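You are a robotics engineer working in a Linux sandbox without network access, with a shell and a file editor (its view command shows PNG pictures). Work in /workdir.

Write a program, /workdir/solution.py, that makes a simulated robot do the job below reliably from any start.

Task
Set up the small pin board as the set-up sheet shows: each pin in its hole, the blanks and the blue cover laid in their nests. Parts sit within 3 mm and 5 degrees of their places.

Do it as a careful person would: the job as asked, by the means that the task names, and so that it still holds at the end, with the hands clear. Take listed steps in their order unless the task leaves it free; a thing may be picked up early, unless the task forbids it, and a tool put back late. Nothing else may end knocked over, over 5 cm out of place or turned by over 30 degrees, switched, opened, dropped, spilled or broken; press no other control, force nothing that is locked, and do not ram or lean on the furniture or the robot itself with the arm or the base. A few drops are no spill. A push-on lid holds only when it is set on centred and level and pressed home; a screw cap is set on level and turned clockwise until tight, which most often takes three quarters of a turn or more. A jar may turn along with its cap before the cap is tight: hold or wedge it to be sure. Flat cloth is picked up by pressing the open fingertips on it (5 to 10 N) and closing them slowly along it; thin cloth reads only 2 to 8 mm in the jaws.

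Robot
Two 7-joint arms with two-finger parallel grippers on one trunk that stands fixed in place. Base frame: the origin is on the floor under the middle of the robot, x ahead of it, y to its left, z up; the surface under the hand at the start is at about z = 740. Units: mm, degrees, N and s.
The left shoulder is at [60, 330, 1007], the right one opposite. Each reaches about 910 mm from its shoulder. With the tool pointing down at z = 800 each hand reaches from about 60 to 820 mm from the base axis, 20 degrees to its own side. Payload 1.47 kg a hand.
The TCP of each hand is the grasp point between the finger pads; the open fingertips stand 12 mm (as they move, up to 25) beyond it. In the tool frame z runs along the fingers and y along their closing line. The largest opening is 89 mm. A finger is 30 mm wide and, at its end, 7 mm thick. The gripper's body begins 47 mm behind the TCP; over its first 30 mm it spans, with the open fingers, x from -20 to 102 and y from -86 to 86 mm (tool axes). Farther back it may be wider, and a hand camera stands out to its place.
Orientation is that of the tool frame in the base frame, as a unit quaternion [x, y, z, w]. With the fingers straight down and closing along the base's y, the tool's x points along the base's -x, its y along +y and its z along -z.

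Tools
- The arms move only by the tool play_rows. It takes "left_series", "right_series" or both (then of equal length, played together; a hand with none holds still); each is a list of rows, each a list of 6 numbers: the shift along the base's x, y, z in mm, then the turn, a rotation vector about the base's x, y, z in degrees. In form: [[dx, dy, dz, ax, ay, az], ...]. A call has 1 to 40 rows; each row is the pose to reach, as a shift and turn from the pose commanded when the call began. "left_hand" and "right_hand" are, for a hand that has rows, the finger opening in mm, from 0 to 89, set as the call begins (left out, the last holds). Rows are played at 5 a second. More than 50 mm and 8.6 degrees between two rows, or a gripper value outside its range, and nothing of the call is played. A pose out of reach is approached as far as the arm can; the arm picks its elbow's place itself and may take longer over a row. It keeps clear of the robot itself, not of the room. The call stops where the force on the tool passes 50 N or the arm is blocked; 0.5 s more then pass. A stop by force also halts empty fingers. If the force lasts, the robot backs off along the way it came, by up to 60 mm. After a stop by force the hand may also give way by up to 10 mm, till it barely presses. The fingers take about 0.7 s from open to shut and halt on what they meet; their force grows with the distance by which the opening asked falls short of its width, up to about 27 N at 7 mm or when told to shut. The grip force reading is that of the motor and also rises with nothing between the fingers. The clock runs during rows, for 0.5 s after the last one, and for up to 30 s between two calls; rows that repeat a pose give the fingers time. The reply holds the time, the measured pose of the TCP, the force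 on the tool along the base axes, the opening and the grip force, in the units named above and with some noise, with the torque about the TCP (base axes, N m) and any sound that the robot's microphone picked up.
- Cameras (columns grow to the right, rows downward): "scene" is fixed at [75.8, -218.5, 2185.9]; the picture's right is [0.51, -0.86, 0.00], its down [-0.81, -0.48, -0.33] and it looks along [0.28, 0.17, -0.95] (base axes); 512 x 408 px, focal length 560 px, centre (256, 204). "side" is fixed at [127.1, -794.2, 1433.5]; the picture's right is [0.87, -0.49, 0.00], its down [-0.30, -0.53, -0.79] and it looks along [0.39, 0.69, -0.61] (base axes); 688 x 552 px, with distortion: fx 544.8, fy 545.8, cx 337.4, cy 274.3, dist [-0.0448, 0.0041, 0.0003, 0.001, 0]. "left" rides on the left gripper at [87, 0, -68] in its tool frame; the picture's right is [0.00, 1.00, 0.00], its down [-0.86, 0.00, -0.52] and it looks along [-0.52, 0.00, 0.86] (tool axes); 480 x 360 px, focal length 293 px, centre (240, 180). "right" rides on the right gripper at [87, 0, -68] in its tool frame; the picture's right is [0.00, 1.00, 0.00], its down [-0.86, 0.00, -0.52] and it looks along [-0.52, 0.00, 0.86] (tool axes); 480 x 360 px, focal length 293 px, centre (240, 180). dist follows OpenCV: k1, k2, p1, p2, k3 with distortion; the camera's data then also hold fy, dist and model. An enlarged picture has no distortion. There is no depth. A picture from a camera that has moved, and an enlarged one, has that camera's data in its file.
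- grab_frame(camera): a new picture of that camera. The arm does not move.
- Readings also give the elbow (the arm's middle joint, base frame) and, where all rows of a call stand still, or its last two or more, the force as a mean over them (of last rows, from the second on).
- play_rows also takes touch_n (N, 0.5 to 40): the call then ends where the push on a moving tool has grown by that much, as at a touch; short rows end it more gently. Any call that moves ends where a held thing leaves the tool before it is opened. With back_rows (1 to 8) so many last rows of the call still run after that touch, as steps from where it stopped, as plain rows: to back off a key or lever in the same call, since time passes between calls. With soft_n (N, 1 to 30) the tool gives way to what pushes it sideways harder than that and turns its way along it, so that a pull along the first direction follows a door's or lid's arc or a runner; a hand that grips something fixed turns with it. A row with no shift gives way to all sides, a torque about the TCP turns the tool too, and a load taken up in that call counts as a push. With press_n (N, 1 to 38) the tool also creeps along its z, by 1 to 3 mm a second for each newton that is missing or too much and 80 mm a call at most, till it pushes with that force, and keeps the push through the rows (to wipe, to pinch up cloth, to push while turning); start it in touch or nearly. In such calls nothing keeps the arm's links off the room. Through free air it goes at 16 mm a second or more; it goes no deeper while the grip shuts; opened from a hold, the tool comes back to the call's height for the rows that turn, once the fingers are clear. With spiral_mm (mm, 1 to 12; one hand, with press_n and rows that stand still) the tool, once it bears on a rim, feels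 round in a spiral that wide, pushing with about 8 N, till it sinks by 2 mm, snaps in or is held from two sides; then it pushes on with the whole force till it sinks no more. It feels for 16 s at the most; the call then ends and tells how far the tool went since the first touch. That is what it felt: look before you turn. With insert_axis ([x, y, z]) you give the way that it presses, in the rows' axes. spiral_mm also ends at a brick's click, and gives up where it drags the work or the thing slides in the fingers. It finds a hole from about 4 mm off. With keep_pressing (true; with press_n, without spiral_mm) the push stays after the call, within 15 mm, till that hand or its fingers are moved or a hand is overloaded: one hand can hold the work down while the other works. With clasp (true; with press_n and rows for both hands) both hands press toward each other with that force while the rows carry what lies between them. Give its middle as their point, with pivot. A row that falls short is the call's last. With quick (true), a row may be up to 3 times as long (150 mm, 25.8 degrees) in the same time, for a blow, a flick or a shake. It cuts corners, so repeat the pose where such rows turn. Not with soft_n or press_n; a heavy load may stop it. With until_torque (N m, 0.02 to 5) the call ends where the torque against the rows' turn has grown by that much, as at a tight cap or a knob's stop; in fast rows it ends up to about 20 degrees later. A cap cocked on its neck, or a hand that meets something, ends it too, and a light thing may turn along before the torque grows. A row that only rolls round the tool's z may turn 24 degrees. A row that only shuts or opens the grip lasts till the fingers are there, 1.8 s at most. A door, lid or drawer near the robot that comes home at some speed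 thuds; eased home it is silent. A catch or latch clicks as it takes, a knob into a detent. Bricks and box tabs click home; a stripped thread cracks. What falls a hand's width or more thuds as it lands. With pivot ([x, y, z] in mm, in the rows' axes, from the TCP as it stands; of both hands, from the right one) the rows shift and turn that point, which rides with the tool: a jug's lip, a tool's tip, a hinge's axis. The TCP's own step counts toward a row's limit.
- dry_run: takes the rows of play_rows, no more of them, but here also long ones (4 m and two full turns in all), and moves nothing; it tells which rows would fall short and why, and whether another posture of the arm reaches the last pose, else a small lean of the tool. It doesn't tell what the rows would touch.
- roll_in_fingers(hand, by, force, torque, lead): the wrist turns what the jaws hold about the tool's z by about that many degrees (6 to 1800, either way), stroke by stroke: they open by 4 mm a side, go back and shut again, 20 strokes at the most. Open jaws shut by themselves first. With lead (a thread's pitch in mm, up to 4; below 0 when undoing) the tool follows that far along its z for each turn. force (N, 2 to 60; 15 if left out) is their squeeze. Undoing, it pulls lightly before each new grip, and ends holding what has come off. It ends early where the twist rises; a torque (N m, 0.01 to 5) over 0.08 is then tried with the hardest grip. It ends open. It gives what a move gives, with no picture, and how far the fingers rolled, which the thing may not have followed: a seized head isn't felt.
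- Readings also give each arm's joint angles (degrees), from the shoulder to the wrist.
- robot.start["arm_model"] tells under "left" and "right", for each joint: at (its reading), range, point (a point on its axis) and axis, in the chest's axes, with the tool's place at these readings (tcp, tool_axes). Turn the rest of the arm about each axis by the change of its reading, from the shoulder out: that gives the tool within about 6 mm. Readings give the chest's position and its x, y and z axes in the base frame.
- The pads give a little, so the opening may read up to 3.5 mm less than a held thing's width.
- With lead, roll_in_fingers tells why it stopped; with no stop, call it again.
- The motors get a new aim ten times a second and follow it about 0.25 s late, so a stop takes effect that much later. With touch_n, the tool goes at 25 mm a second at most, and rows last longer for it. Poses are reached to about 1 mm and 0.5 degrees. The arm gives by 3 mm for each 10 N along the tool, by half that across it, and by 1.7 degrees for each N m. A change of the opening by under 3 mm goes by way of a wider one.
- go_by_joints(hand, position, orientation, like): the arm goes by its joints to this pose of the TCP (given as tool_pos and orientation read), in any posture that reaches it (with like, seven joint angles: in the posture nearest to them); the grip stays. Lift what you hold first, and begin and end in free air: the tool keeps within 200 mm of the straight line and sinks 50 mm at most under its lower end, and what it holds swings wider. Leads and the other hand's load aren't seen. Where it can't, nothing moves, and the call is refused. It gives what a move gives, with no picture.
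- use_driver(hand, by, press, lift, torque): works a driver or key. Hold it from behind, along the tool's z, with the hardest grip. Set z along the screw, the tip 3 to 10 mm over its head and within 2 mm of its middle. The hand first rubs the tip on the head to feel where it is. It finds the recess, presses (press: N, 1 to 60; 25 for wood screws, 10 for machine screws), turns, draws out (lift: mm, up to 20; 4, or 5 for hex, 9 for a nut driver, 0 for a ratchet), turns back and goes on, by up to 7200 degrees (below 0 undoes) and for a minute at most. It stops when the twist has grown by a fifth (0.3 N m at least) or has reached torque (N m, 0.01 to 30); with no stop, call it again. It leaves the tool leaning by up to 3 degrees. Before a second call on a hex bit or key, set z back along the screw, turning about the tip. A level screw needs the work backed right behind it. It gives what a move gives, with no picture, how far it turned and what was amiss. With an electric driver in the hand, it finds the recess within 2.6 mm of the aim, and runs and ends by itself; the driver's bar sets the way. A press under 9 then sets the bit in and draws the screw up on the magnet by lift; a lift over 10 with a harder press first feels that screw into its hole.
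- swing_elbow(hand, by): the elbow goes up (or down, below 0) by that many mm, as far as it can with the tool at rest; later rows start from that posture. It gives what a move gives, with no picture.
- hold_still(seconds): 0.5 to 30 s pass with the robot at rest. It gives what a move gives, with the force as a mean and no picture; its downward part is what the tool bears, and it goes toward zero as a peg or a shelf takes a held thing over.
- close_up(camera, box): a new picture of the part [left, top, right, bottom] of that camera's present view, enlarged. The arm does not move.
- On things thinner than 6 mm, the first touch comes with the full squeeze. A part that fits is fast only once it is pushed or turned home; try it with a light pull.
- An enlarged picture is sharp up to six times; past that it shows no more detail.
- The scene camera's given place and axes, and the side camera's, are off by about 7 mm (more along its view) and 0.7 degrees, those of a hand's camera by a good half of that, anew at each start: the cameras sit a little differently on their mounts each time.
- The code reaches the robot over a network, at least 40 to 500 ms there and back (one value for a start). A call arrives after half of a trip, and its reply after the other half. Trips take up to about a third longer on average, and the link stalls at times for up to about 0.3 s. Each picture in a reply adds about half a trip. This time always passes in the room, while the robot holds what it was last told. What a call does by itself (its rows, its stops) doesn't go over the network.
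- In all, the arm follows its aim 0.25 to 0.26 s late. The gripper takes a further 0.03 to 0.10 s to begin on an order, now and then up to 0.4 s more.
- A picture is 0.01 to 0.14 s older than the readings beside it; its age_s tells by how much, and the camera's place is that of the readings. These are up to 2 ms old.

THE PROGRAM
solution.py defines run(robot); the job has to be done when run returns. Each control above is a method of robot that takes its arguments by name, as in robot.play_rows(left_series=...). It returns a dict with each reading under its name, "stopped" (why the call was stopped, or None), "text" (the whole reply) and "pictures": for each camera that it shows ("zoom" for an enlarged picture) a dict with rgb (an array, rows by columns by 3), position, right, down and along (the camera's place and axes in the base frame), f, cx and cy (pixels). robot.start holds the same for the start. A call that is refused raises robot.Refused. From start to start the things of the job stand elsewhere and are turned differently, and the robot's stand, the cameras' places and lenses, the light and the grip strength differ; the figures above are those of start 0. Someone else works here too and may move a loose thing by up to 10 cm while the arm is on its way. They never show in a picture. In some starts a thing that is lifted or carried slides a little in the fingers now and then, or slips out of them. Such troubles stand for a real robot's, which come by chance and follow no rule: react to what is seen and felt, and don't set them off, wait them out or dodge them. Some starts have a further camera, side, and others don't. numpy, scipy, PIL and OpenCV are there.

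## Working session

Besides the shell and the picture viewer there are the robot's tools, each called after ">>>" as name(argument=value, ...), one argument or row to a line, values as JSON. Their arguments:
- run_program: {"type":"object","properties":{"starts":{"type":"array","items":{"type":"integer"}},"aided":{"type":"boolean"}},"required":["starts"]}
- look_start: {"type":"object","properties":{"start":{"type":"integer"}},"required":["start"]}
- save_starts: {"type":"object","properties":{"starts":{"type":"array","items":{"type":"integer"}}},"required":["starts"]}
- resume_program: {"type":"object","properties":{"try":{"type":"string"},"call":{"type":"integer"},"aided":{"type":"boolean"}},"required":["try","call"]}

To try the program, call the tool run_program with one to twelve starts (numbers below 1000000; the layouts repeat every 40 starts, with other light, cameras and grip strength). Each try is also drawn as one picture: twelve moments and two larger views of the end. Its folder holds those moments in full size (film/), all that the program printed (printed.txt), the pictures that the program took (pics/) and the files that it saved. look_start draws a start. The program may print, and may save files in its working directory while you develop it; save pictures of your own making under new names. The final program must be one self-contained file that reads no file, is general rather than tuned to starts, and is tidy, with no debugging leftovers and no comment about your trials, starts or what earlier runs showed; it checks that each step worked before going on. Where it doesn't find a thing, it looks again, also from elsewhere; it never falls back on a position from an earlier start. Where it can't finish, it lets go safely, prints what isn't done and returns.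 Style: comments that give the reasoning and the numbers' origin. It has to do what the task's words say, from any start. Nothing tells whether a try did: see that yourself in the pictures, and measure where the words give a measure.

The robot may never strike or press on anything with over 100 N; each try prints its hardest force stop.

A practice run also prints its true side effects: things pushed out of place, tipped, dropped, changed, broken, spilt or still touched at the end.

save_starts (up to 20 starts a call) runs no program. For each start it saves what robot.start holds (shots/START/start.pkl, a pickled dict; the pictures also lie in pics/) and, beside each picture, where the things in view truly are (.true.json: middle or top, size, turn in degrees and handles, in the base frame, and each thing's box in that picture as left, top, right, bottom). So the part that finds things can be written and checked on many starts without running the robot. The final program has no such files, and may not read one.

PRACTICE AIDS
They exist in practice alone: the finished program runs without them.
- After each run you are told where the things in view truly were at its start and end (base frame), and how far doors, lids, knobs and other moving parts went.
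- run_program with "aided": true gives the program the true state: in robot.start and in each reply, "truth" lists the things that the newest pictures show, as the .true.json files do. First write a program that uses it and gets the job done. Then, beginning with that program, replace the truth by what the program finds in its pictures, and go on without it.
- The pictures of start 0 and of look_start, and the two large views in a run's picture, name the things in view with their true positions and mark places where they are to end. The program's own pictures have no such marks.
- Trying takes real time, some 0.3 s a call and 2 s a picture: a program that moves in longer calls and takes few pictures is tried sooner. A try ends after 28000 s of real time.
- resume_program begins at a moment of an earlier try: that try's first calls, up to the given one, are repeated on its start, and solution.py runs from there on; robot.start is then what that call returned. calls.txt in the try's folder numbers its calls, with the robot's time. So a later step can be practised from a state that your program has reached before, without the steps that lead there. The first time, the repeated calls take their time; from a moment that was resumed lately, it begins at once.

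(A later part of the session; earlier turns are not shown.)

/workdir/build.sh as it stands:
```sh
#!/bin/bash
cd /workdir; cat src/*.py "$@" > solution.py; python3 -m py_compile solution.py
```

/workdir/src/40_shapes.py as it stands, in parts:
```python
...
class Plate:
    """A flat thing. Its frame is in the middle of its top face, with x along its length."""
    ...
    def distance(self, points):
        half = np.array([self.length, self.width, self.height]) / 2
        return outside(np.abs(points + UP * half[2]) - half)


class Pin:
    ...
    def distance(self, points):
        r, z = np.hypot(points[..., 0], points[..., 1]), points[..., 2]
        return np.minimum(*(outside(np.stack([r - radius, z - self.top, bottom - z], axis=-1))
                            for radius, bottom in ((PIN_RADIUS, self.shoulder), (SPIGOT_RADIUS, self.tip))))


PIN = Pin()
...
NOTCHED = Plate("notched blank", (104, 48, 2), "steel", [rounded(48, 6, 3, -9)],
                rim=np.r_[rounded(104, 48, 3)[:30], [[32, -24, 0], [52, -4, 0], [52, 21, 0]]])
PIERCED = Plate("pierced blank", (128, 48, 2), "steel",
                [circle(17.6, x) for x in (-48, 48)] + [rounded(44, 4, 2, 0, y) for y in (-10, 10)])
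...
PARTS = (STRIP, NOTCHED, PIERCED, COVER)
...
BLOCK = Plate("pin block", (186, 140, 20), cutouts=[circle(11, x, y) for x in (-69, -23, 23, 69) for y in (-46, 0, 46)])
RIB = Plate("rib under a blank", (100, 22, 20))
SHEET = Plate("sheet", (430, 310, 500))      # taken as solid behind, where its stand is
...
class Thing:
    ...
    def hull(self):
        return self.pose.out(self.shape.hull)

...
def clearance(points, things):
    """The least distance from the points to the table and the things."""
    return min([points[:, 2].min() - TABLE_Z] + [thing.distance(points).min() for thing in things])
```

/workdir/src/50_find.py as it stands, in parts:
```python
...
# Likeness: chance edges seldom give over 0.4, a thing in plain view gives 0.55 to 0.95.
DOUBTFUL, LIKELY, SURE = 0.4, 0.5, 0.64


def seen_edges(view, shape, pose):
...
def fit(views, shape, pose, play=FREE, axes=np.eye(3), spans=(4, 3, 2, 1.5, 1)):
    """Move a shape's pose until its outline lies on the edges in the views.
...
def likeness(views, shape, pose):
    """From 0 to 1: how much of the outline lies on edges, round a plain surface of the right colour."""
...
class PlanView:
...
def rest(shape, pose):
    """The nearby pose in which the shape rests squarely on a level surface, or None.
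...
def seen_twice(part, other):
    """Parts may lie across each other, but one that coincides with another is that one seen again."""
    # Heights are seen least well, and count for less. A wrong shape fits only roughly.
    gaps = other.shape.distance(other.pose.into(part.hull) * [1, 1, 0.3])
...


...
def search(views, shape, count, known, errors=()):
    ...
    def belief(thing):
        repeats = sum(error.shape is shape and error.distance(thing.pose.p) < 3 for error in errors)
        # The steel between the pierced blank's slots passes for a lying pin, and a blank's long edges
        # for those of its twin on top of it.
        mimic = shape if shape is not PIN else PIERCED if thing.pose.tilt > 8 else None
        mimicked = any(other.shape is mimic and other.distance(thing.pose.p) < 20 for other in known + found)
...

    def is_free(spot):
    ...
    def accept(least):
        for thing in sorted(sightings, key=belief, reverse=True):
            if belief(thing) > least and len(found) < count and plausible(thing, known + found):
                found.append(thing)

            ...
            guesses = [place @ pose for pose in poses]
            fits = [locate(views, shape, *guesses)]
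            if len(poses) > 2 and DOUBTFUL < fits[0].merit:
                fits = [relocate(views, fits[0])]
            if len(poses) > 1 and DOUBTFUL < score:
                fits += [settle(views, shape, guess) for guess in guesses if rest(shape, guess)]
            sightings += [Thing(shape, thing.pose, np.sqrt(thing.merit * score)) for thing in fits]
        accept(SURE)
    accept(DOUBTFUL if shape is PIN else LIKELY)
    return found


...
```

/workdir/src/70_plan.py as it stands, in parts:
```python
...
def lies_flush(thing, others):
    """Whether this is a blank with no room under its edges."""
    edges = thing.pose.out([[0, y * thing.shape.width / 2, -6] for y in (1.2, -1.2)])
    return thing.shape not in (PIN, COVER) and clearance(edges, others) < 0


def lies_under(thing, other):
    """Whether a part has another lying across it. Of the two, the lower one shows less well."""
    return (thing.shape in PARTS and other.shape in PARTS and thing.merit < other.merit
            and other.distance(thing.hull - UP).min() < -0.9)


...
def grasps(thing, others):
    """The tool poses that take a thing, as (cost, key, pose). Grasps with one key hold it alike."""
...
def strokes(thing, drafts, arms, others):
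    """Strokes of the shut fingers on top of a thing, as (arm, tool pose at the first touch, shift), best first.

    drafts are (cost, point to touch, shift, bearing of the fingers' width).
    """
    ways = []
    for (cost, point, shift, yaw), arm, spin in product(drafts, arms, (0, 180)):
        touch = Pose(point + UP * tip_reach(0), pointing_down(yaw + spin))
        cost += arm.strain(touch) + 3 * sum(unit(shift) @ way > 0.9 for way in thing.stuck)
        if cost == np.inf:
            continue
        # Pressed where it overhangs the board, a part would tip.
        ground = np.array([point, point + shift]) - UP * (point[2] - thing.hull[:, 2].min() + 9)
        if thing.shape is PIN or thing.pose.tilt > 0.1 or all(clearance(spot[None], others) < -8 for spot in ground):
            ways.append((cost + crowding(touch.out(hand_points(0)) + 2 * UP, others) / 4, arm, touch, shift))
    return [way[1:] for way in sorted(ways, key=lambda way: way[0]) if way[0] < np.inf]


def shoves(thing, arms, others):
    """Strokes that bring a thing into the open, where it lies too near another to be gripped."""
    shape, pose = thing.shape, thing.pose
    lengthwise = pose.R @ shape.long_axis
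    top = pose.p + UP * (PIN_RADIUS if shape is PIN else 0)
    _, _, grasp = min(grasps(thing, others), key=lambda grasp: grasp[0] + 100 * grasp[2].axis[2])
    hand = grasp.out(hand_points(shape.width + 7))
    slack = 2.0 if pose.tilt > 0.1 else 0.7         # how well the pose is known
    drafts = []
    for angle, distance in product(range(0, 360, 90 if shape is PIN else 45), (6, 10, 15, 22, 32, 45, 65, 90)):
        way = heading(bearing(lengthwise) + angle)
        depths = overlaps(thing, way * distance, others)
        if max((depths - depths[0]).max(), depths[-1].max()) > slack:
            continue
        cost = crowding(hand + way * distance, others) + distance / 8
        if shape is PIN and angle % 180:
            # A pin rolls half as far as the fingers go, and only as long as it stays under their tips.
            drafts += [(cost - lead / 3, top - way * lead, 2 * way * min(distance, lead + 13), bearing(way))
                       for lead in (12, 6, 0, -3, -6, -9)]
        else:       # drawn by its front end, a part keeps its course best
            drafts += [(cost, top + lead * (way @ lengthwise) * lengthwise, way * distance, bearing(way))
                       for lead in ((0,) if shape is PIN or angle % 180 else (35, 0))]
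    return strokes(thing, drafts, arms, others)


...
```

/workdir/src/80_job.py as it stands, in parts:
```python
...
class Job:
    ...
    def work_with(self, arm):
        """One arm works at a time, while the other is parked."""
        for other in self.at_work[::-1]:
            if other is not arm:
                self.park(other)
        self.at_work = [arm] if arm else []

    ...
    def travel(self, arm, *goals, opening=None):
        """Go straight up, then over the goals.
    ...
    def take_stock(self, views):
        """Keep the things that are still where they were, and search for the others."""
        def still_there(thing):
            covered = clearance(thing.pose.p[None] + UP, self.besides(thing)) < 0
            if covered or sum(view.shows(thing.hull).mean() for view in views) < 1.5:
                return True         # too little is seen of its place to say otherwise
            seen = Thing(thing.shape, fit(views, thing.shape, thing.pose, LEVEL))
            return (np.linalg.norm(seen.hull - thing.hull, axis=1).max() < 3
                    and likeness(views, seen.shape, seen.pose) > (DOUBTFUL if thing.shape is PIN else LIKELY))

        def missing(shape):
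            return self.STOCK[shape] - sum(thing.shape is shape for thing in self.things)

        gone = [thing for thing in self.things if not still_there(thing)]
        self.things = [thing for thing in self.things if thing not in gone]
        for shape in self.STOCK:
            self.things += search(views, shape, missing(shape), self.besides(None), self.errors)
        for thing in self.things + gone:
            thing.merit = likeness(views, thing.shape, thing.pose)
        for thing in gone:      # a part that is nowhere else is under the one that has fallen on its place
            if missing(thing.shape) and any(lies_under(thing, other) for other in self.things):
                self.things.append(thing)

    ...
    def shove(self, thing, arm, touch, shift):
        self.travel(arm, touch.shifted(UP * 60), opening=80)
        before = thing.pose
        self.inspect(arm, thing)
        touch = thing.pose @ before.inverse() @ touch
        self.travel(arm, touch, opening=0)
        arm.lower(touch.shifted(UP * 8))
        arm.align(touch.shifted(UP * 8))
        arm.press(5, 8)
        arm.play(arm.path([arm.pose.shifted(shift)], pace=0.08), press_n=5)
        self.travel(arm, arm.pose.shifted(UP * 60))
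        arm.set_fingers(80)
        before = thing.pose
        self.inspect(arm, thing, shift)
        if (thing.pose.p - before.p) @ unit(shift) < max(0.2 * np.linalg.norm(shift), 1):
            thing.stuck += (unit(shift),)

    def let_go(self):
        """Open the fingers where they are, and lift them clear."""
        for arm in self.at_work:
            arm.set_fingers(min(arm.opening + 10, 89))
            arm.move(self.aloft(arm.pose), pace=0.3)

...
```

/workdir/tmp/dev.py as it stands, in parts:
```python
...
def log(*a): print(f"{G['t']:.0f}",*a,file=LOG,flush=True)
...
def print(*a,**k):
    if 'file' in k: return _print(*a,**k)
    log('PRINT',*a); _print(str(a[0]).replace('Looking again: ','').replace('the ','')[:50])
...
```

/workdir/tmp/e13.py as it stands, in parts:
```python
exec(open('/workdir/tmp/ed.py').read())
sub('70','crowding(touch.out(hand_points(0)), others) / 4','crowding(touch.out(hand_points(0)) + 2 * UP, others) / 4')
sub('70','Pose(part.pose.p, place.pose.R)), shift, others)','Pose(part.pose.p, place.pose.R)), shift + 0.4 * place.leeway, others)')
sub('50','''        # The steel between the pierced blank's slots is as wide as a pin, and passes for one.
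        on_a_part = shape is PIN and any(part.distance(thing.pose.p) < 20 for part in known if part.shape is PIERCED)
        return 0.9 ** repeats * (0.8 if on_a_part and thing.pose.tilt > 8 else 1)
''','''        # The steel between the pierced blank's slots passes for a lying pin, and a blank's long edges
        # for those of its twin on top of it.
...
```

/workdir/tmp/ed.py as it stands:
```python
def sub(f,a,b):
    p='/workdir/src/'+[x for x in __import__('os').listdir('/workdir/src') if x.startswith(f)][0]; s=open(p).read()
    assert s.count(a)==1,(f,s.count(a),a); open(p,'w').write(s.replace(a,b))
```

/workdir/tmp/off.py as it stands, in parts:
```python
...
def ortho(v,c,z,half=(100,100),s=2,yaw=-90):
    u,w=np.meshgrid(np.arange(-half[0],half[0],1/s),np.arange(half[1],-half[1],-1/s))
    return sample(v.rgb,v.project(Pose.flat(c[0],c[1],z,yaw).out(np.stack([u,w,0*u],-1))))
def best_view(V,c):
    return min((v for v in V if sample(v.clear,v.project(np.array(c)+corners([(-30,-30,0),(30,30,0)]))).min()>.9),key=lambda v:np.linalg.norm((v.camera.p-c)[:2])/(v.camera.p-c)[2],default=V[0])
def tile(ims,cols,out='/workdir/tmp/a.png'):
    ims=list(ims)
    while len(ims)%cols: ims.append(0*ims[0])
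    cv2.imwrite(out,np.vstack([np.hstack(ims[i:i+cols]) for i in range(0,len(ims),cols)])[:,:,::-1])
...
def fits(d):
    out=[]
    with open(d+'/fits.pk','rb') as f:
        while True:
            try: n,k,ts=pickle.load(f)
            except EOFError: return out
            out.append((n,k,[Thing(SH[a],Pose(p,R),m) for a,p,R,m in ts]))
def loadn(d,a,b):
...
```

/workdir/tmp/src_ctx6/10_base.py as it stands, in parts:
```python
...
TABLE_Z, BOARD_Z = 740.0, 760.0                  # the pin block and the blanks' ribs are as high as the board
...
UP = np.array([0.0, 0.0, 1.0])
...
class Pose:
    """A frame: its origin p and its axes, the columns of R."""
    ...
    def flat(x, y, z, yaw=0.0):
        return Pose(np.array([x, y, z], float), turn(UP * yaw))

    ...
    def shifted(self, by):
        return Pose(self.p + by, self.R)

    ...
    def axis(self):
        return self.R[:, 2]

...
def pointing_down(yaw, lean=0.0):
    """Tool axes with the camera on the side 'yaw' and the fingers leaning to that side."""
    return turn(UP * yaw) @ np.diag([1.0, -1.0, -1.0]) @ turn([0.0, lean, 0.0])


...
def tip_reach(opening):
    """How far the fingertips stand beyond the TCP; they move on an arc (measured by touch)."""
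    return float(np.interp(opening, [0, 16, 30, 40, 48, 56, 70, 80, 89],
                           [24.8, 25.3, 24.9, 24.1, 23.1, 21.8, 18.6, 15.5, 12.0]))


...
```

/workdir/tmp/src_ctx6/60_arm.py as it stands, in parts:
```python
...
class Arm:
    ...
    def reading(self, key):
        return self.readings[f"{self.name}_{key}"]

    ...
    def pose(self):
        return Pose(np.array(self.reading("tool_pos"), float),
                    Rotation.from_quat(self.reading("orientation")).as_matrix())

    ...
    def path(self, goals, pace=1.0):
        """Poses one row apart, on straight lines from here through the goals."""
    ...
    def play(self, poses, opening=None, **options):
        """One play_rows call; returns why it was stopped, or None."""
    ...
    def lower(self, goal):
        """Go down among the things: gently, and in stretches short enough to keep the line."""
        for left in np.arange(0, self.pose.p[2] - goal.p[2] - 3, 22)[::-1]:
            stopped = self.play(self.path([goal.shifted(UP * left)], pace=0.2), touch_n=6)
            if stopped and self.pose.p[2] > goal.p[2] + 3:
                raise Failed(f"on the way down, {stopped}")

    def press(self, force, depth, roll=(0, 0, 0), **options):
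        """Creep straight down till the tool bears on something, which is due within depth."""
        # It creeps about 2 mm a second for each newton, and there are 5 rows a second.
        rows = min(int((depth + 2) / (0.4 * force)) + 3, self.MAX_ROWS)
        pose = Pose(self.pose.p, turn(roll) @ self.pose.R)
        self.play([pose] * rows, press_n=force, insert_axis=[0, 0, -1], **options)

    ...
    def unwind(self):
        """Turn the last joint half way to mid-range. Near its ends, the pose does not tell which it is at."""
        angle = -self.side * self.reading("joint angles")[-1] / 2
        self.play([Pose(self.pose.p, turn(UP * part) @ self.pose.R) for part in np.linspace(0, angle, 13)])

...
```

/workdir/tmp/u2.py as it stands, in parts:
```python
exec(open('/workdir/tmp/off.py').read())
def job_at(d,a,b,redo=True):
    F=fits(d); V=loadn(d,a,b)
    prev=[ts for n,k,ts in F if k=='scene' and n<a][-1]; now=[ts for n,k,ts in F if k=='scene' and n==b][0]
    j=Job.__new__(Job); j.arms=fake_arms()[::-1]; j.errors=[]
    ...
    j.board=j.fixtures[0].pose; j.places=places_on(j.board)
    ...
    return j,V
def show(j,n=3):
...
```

```bash
cd /workdir && cat > tmp/e14.py <<'E'
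exec(open('/workdir/tmp/ed.py').read())
sub('50','''        # The steel between the pierced blank's slots passes for a lying pin, and a blank's long edges
        # for those of its twin on top of it.
        mimic = shape if shape is not PIN else PIERCED if thing.pose.tilt > 8 else None
        mimicked = any(other.shape is mimic and other.distance(thing.pose.p) < 20 for other in known + found)
        return thing.merit * 0.9 ** repeats * (0.8 if mimicked else 1)
''','''        # The steel between the pierced blank's slots is as wide as a pin, and passes for one.
        on_a_part = shape is PIN and any(part.distance(thing.pose.p) < 20 for part in known if part.shape is PIERCED)
        return thing.merit * 0.9 ** repeats * (0.8 if on_a_part and thing.pose.tilt > 8 else 1)
''')
sub('50','''    return gaps.max() < 4 if part.shape is other.shape else np.mean(gaps < 8) > 0.7
''','''    if other.merit > UNCOVERED:
        return np.mean(gaps < 8) > 0.4
    return gaps.max() < 4 if part.shape is other.shape else np.mean(gaps < 8) > 0.7
''')
sub('50','''DOUBTFUL, LIKELY, SURE = 0.4, 0.5, 0.64
''','''DOUBTFUL, LIKELY, SURE = 0.4, 0.5, 0.64
UNCOVERED = 0.7         # a part with another lying on it gives less
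''')
sub('70','''    return (thing.shape in PARTS and other.shape in PARTS and thing.merit < other.merit
            and other.distance(thing.hull - UP).min() < -0.9)
''','''    return (thing.shape in PARTS and other.shape in PARTS and thing.merit < min(other.merit, UNCOVERED)
            and np.mean(other.distance(thing.hull) < 2.5) > 0.1)
''')
sub('70','''        ground = np.array([point, point + shift]) - UP * (point[2] - thing.hull[:, 2].min() + 9)
        if thing.shape is PIN or thing.pose.tilt > 0.1 or all(clearance(spot[None], others) < -8 for spot in ground):
''','''        ground = np.r_[point[:2], min(thing.hull[:, 2].min(), BOARD_Z) - 9] + np.linspace(0, shift, 7)
        if thing.pose.tilt > 0.1 or all(clearance(spot[None], others) < -8 for spot in ground):
''')
sub('70','''    _, _, grasp = min(grasps(thing, others), key=lambda grasp: grasp[0] + 100 * grasp[2].axis[2])
''','''    freed = thing if shape is PIN else Thing(shape, Pose.flat(*pose.p, pose.yaw))
    _, _, grasp = min(grasps(freed, others), key=lambda grasp: grasp[0] + 100 * grasp[2].axis[2])
''')
sub('80','''            return (np.linalg.norm(seen.hull - thing.hull, axis=1).max() < 3
                    and likeness(views, seen.shape, seen.pose) > (DOUBTFUL if thing.shape is PIN else LIKELY))
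''','''            thing.merit = likeness(views, seen.shape, seen.pose)
            return (np.linalg.norm(seen.hull - thing.hull, axis=1).max() < 3
                    and thing.merit > (DOUBTFUL if thing.shape is PIN else LIKELY))
''')
sub('80','''        for thing in self.things + gone:
            thing.merit = likeness(views, thing.shape, thing.pose)
''','')
sub('40','RIB = Plate("rib under a blank", (100, 22, 20))','RIB = Plate("rib under a blank", (84, 22, 20))')
E
python3 tmp/e14.py; cat > tmp/u7.py <<'E'
exec(open('/workdir/tmp/off.py').read())
ims=[]
for d in ['026_start55','026_start58','026_start115','026_start106','026_start74','024_start62','024_start97','014_start36']:
    d='runs/'+d; F=fits(d); import re
    a,b=[(int(a),int(b)) for a,b in re.findall(r'STOCK v (\d+) (\d+)',open(d+'/log.txt').read()) if int(b)-int(a)==15][-1]
    V=loadn(d,a,b); T=[ts for n,k,ts in F if k=='scene' and n==b][0]
    for r in [t for t in T if t.shape is RIB and not any(o.shape in PARTS and o.distance(t.pose.p)<9 for o in T)]:
        v=best_view(V,r.pose.p); im=ortho(v,r.pose.p,760,(70,30),1.6,r.pose.yaw); im=np.ascontiguousarray(im)
        for x in (-42,42): im[:,int((70+x)*1.6)]=(255,0,0)
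        ims.append(im)
tile(ims[:20],5)
E
python3 tmp/u7.py
```

```text
(no output)
```

View /workdir/tmp/a.png

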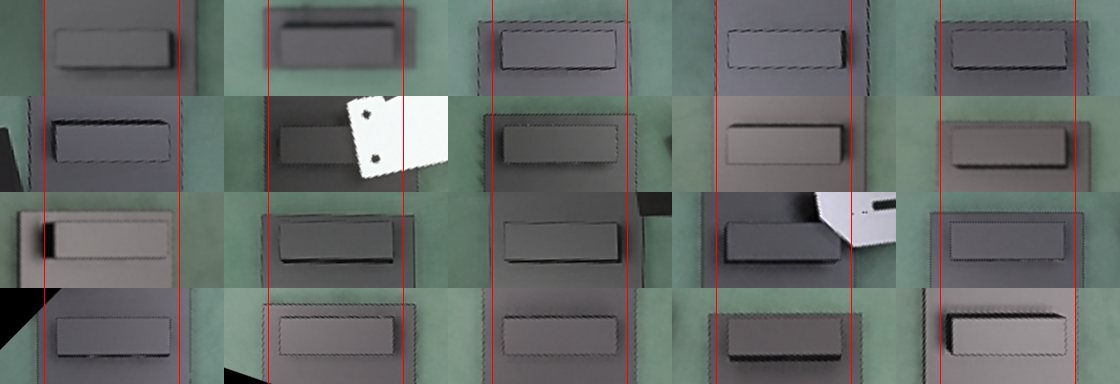

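```bash
cd /workdir && cat > tmp/u7.py <<'E'
exec(open('/workdir/tmp/off.py').read())
import re
for d in ['026_start55','026_start106','026_start74','024_start62','014_start36','014_start29']:
    d='runs/'+d; F=fits(d)
    a,b=[(int(a),int(b)) for a,b in re.findall(r'STOCK v (\d+) (\d+)',open(d+'/log.txt').read()) if int(b)-int(a)==15][-1]
    V=loadn(d,a,b); T=[ts for n,k,ts in F if k=='scene' and n==b][0]
    R=[t for t in T if t.shape is RIB]; rack=R[1:]; c=np.mean([r.pose.p for r in rack],0); o=[]
    for L in (94,96,98,100):
        for W in (300,310,320,330,340):
            sh=Plate('b',(L,W,4)); p=fit(V,sh,Pose.flat(c[0],c[1],744,rack[0].pose.yaw),(3,3,5,0,0,1)); o.append((round(likeness(V,sh,p),2),L,W,p.p[2].round(1)))
    o2=[]
    for L in (92,96,100):
        for W in (36,40,44,48):
            sh=Plate('b',(L,W,4)); p=fit(V,sh,Pose.flat(*R[0].pose.p[:2],744,R[0].pose.yaw),(3,3,5,0,0,1)); o2.append((round(likeness(V,sh,p),2),L,W,p.p[2].round(1)))
    print(np.array(max(o)),np.array(max(o2)))
E
python3 tmp/u7.py
```

```text
[  0.62  98.   300.   743.6 ] [  0.48  96.    48.   749.6 ]
[  0.34  98.   300.   742.4 ] [  0.49  96.    48.   748.1 ]
[  0.44 100.   300.   745.2 ] [  0.5 100.   48.  751.6]
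[  0.52  96.   300.   742.2 ] [  0.52 100.    48.   748.8 ]
[  0.38 100.   300.   745.2 ] [  0.46  96.    48.   748.  ]
[  0.4  98.  300.  743.3] [  0.75 100.    40.   744.3 ]
```

```bash
cd /workdir && sed -i 's/(84, 22, 20))/(72, 24, 20))/' src/40_shapes.py && for d in runs/01[234]_* runs/02[2456]_*; do grep -h -A2 "touch_n.*\(stopped\|ended\)" $d/log.txt | sed -E "s/ J \[[^]]*\] el [0-9]+//; s/ +/ /g; s/^/${d#runs\/} /" | cut -c1-175; done | head -24; cat > tmp/u3.py <<'E'
__name__='x'
exec(open('/workdir/tmp/u2.py').read())
for r,s,a in (('024',64,200),('026',48,166),('026',42,78),('026',52,113),('026',52,138),('026',104,135),('026',58,89),('026',58,105),('026',58,123)):
    print(s,a); j,V=job_at(f'runs/{r}_start{s}',a,a+15,False)
    if s==58: j.things=[t for t in j.things if t.shape is not NOTCHED]+[Thing(NOTCHED,j.places[13].pose)]
    j.take_stock(V); show(j,1)
E
python3 tmp/u3.py
```

```text
014_start29 375 . l 3 {'touch_n': 6} [ 567.7 -126.1 843.6] op 0.0 F [ 0.5 -0.8 0.3] stopped in row 3 (left hand): the held thing left the tool; the commanded pose is now the 
014_start29 376 . l 3 {'left_hand': 26.0} [ 567.6 -126.1 843.5] op 25.8 F [-0.2 0.1 -0.4] 
014_start29 378 . l 3 {} [ 566.4 -126.1 902.5] op 25.8 F [-0.3 0.5 0.4] 
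014_start32 675 . r 3 {'touch_n': 6} [359.8 56.1 861. ] op 0.0 F [-0.1 -0.2 -0.2] stopped in row 2 (right hand): the held thing left the tool; the commanded pose is now the
014_start32 677 . r 3 {'right_hand': 26.0} [359.8 56.1 861.1] op 26.2 F [-0.2 0.3 -0.6] 
014_start32 678 . r 3 {} [359.8 54.1 921.6] op 26.2 F [0.8 0.4 0.1] 
64 200
   strip blank | shove strip blank [ 555.04 -176.59  762.  ] 0.78 right (array([ 555.04, -176.59,  786.8 ]), array([-40.29, -20.05,   0.  ]))
   time 1.2
48 166
   second strip blank | shove strip blank [525.87 -10.56 762.  ] 0.58 right (array([525.87, -10.56, 786.8 ]), array([14.67,  3.28,  0.  ]))
   time 0.1
42 78
   second strip blank | shove strip blank [ 377.93 -469.22  759.24] 0.92 right (array([ 377.93, -469.22,  784.04]), array([-14.54,  -3.67,   0.  ]))
   time 1.1
52 113
   strip blank | transfer strip blank [ 542.94 -293.    755.98] 0.82 right ('strip blank', np.float64(4.861010211310939))
   time 0.7
52 138
   second strip blank | transfer strip blank [ 562.45 -296.48  742.  ] 0.79 right ('second strip blank', np.float64(11.684006299667015))
   time 0.4
104 135
   second strip blank | transfer strip blank [ 501.93 -455.88  762.  ] 0.78 right ('second strip blank', np.float64(7.1986061106139605))
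   time 0.4
58 89
   second notched blank | shove notched blank [ 634.19 -244.61  762.  ] 0.66 right (array([ 634.19, -244.61,  786.8 ]), array([6.17, 3.19, 0.  ]))
   time 0.0
58 105
   second notched blank | shove notched blank [ 634.34 -244.74  765.49] 0.69 right (array([ 634.34, -244.74,  790.29]), array([ 6.02,  3.33, -0.  ]))
   time 0.0
58 123
   second notched blank | transfer notched blank [ 634.12 -246.85  774.36] 0.66 right ('second notched blank', np.float64(8.331865602427978))
   time 0.9
```

```bash
cd /workdir && cat > tmp/e15.py <<'E'
exec(open('/workdir/tmp/ed.py').read())
sub('50','''        repeats = sum(error.shape is shape and error.distance(thing.pose.p) < 3 for error in errors)
        # The steel between the pierced blank's slots is as wide as a pin, and passes for one.
        on_a_part = shape is PIN and any(part.distance(thing.pose.p) < 20 for part in known if part.shape is PIERCED)
        return thing.merit * 0.9 ** repeats * (0.8 if on_a_part and thing.pose.tilt > 8 else 1)
''','''        doubts = sum(error.shape is shape and error.distance(thing.pose.p) < 3 for error in errors)
        if shape is not PIN:
            doubts += not rest(shape, thing.pose)       # a tilted outline fits chance edges more easily
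        elif thing.pose.tilt > 8:                       # the steel between two slots passes for a lying pin
            doubts += 2 * any(part.distance(thing.pose.p) < 20 for part in known if part.shape is PIERCED)
        return thing.merit * 0.9 ** doubts
''')
sub('50','accept(DOUBTFUL if shape is PIN else LIKELY)','accept(DOUBTFUL if shape is PIN else 0.9 * LIKELY)')
sub('70','thing.shape.width / 2, -6] for y','thing.shape.width / 2, -9] for y')
E
python3 tmp/e15.py; cat > tmp/x1.py <<'E'
def run(robot):
    j=Job(robot); a=j.arms[0]
    for b in j.arms: b.unwind()
    j.work_with(None); j.work_with(a)
    t=Pose(np.array([450,-335,740+tip_reach(0)]),pointing_down(0)); j.travel(a,t,opening=0); a.lower(t.shifted(UP*8)); a.press(5,8)
    print(a.pose.p,a.reading('wrist_force'))
    print(a.play(a.path([a.pose.shifted(np.array([0,70.,0]))],pace=.08),press_n=5,touch_n=12),a.pose.p,a.reading('wrist_force'))
    j.let_go()
E
./build.sh tmp/x1.py
```

```text
(no output)
```

>>> run_program(
  starts=[55],
  aided=true,
)

```text
start 55: the program ran to its end; ended at 41 s after 17 calls; force stops 0; side effects: none; picture: runs/027_start55/film.png
truly, at the start (base frame, mm): nest pin middle [293.0, 91.0, 771.0], turned -54.0 degrees; nest pin middle [417.0, 331.0, 771.0], turned 23.0 degrees; nest pin middle [286.0, 358.0, 771.0], turned -30.0 degrees; nest pin middle [276.0, 141.0, 771.0], turned -153.0 degrees; nest pin middle [476.0, 406.0, 771.0], turned 34.0 degrees; nest pin middle [278.0, 47.0, 771.0], turned -114.0 degrees; nest pin middle [537.0, 167.0, 771.0], turned 73.0 degrees; nest pin middle [280.0, 197.0, 771.0], turned 121.0 degrees; nest pin middle [326.0, -83.0, 771.0], turned 166.0 degrees; nest pin middle [538.0, 116.0, 771.0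], turned 42.0 degrees; nest pin middle [336.0, 53.0, 771.0], turned 109.0 degrees; strip blank middle [386.0, -495.0, 761.0], turned -74.0 degrees; strip blank middle [540.0, -450.0, 761.0], turned -74.0 degrees; notched blank middle [463.0, -473.0, 761.0], turned -74.0 degrees; notched blank middle [616.0, -428.0, 761.0], turned -74.0 degrees; pierced blank middle [619.0, 224.0, 761.0], turned -105.0 degrees
truly, at the end (base frame, mm): nest pin middle [293.0, 91.0, 771.0], turned -54.0 degrees; nest pin middle [417.0, 331.0, 771.0], turned 23.0 degrees; nest pin middle [286.0, 358.0, 771.0], turned -30.0 degrees; nest pin middle [276.0, 141.0, 771.0], turned -153.0 degrees; nest pin middle [476.0, 406.0, 771.0], turned 34.0 degrees; nest pin middle [278.0, 47.0, 771.0], turned -114.0 degrees; nest pin middle [537.0, 167.0, 771.0], turned 73.0 degrees; nest pin middle [280.0, 197.0, 771.0], turned 121.0 degrees; nest pin middle [326.0, -83.0, 771.0], turned 166.0 degrees; nest pin middle [538.0, 116.0, 771.0], turned 42.0 degrees; nest pin middle [336.0, 53.0, 771.0], turned 109.0 degrees; strip blank middle [386.0, -495.0, 761.0], turned -74.0 degrees; strip blank middle [540.0, -450.0, 761.0], turned -74.0 degrees; notched blank middle [463.0, -473.0, 761.0], turned -74.0 degrees; notched blank middle [616.0, -428.0, 761.0], turned -74.0 degrees; pierced blank middle [619.0, 224.0, 761.0], turned -105.0 degrees
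[ 450.2 -334.7  764.3] [-1.2, 0.4, 2.4]
stopped in row 13 (right hand): the force on the tool changed by as much as was asked; the commanded pose now lies on the row's line, as far along as the tool got [ 450.1 -304.2  764.1] [1.7, -2.4, 0.7]
```

```bash
cd /workdir && python3 - <<'E'
exec(open('/workdir/tmp/ed.py').read())
sub('80','pace=0.08), press_n=5)','pace=0.08), press_n=5, touch_n=12)')
E
./build.sh tmp/dev.py; python3 tmp/t5.py 013_start24 013_start26 | cut -c1-260
```

```text
26 A6l0 B7l0 D7l0 G6r0 H7r0 J7r0 A2r0 B3r0 D3r0 G2r0 shove:pin[14.  1.] shove:pin[26.  2.] J2l5(45,45) strir3 secor3 notcr2 secor3 pierr0 bluer3 77s
24 A6l3(49,30) B7l1(15,15) D7l1(15,15) G6r0 H7r0 J7r0 A2l0 B3l0 D3l0 shove:pin[ -0. -12.] G2l9(30,60) rd*r11 J2r6(30,60) strir3 secor3 notcr2 secor3 pierl2(15,15) bluel1 90s
```

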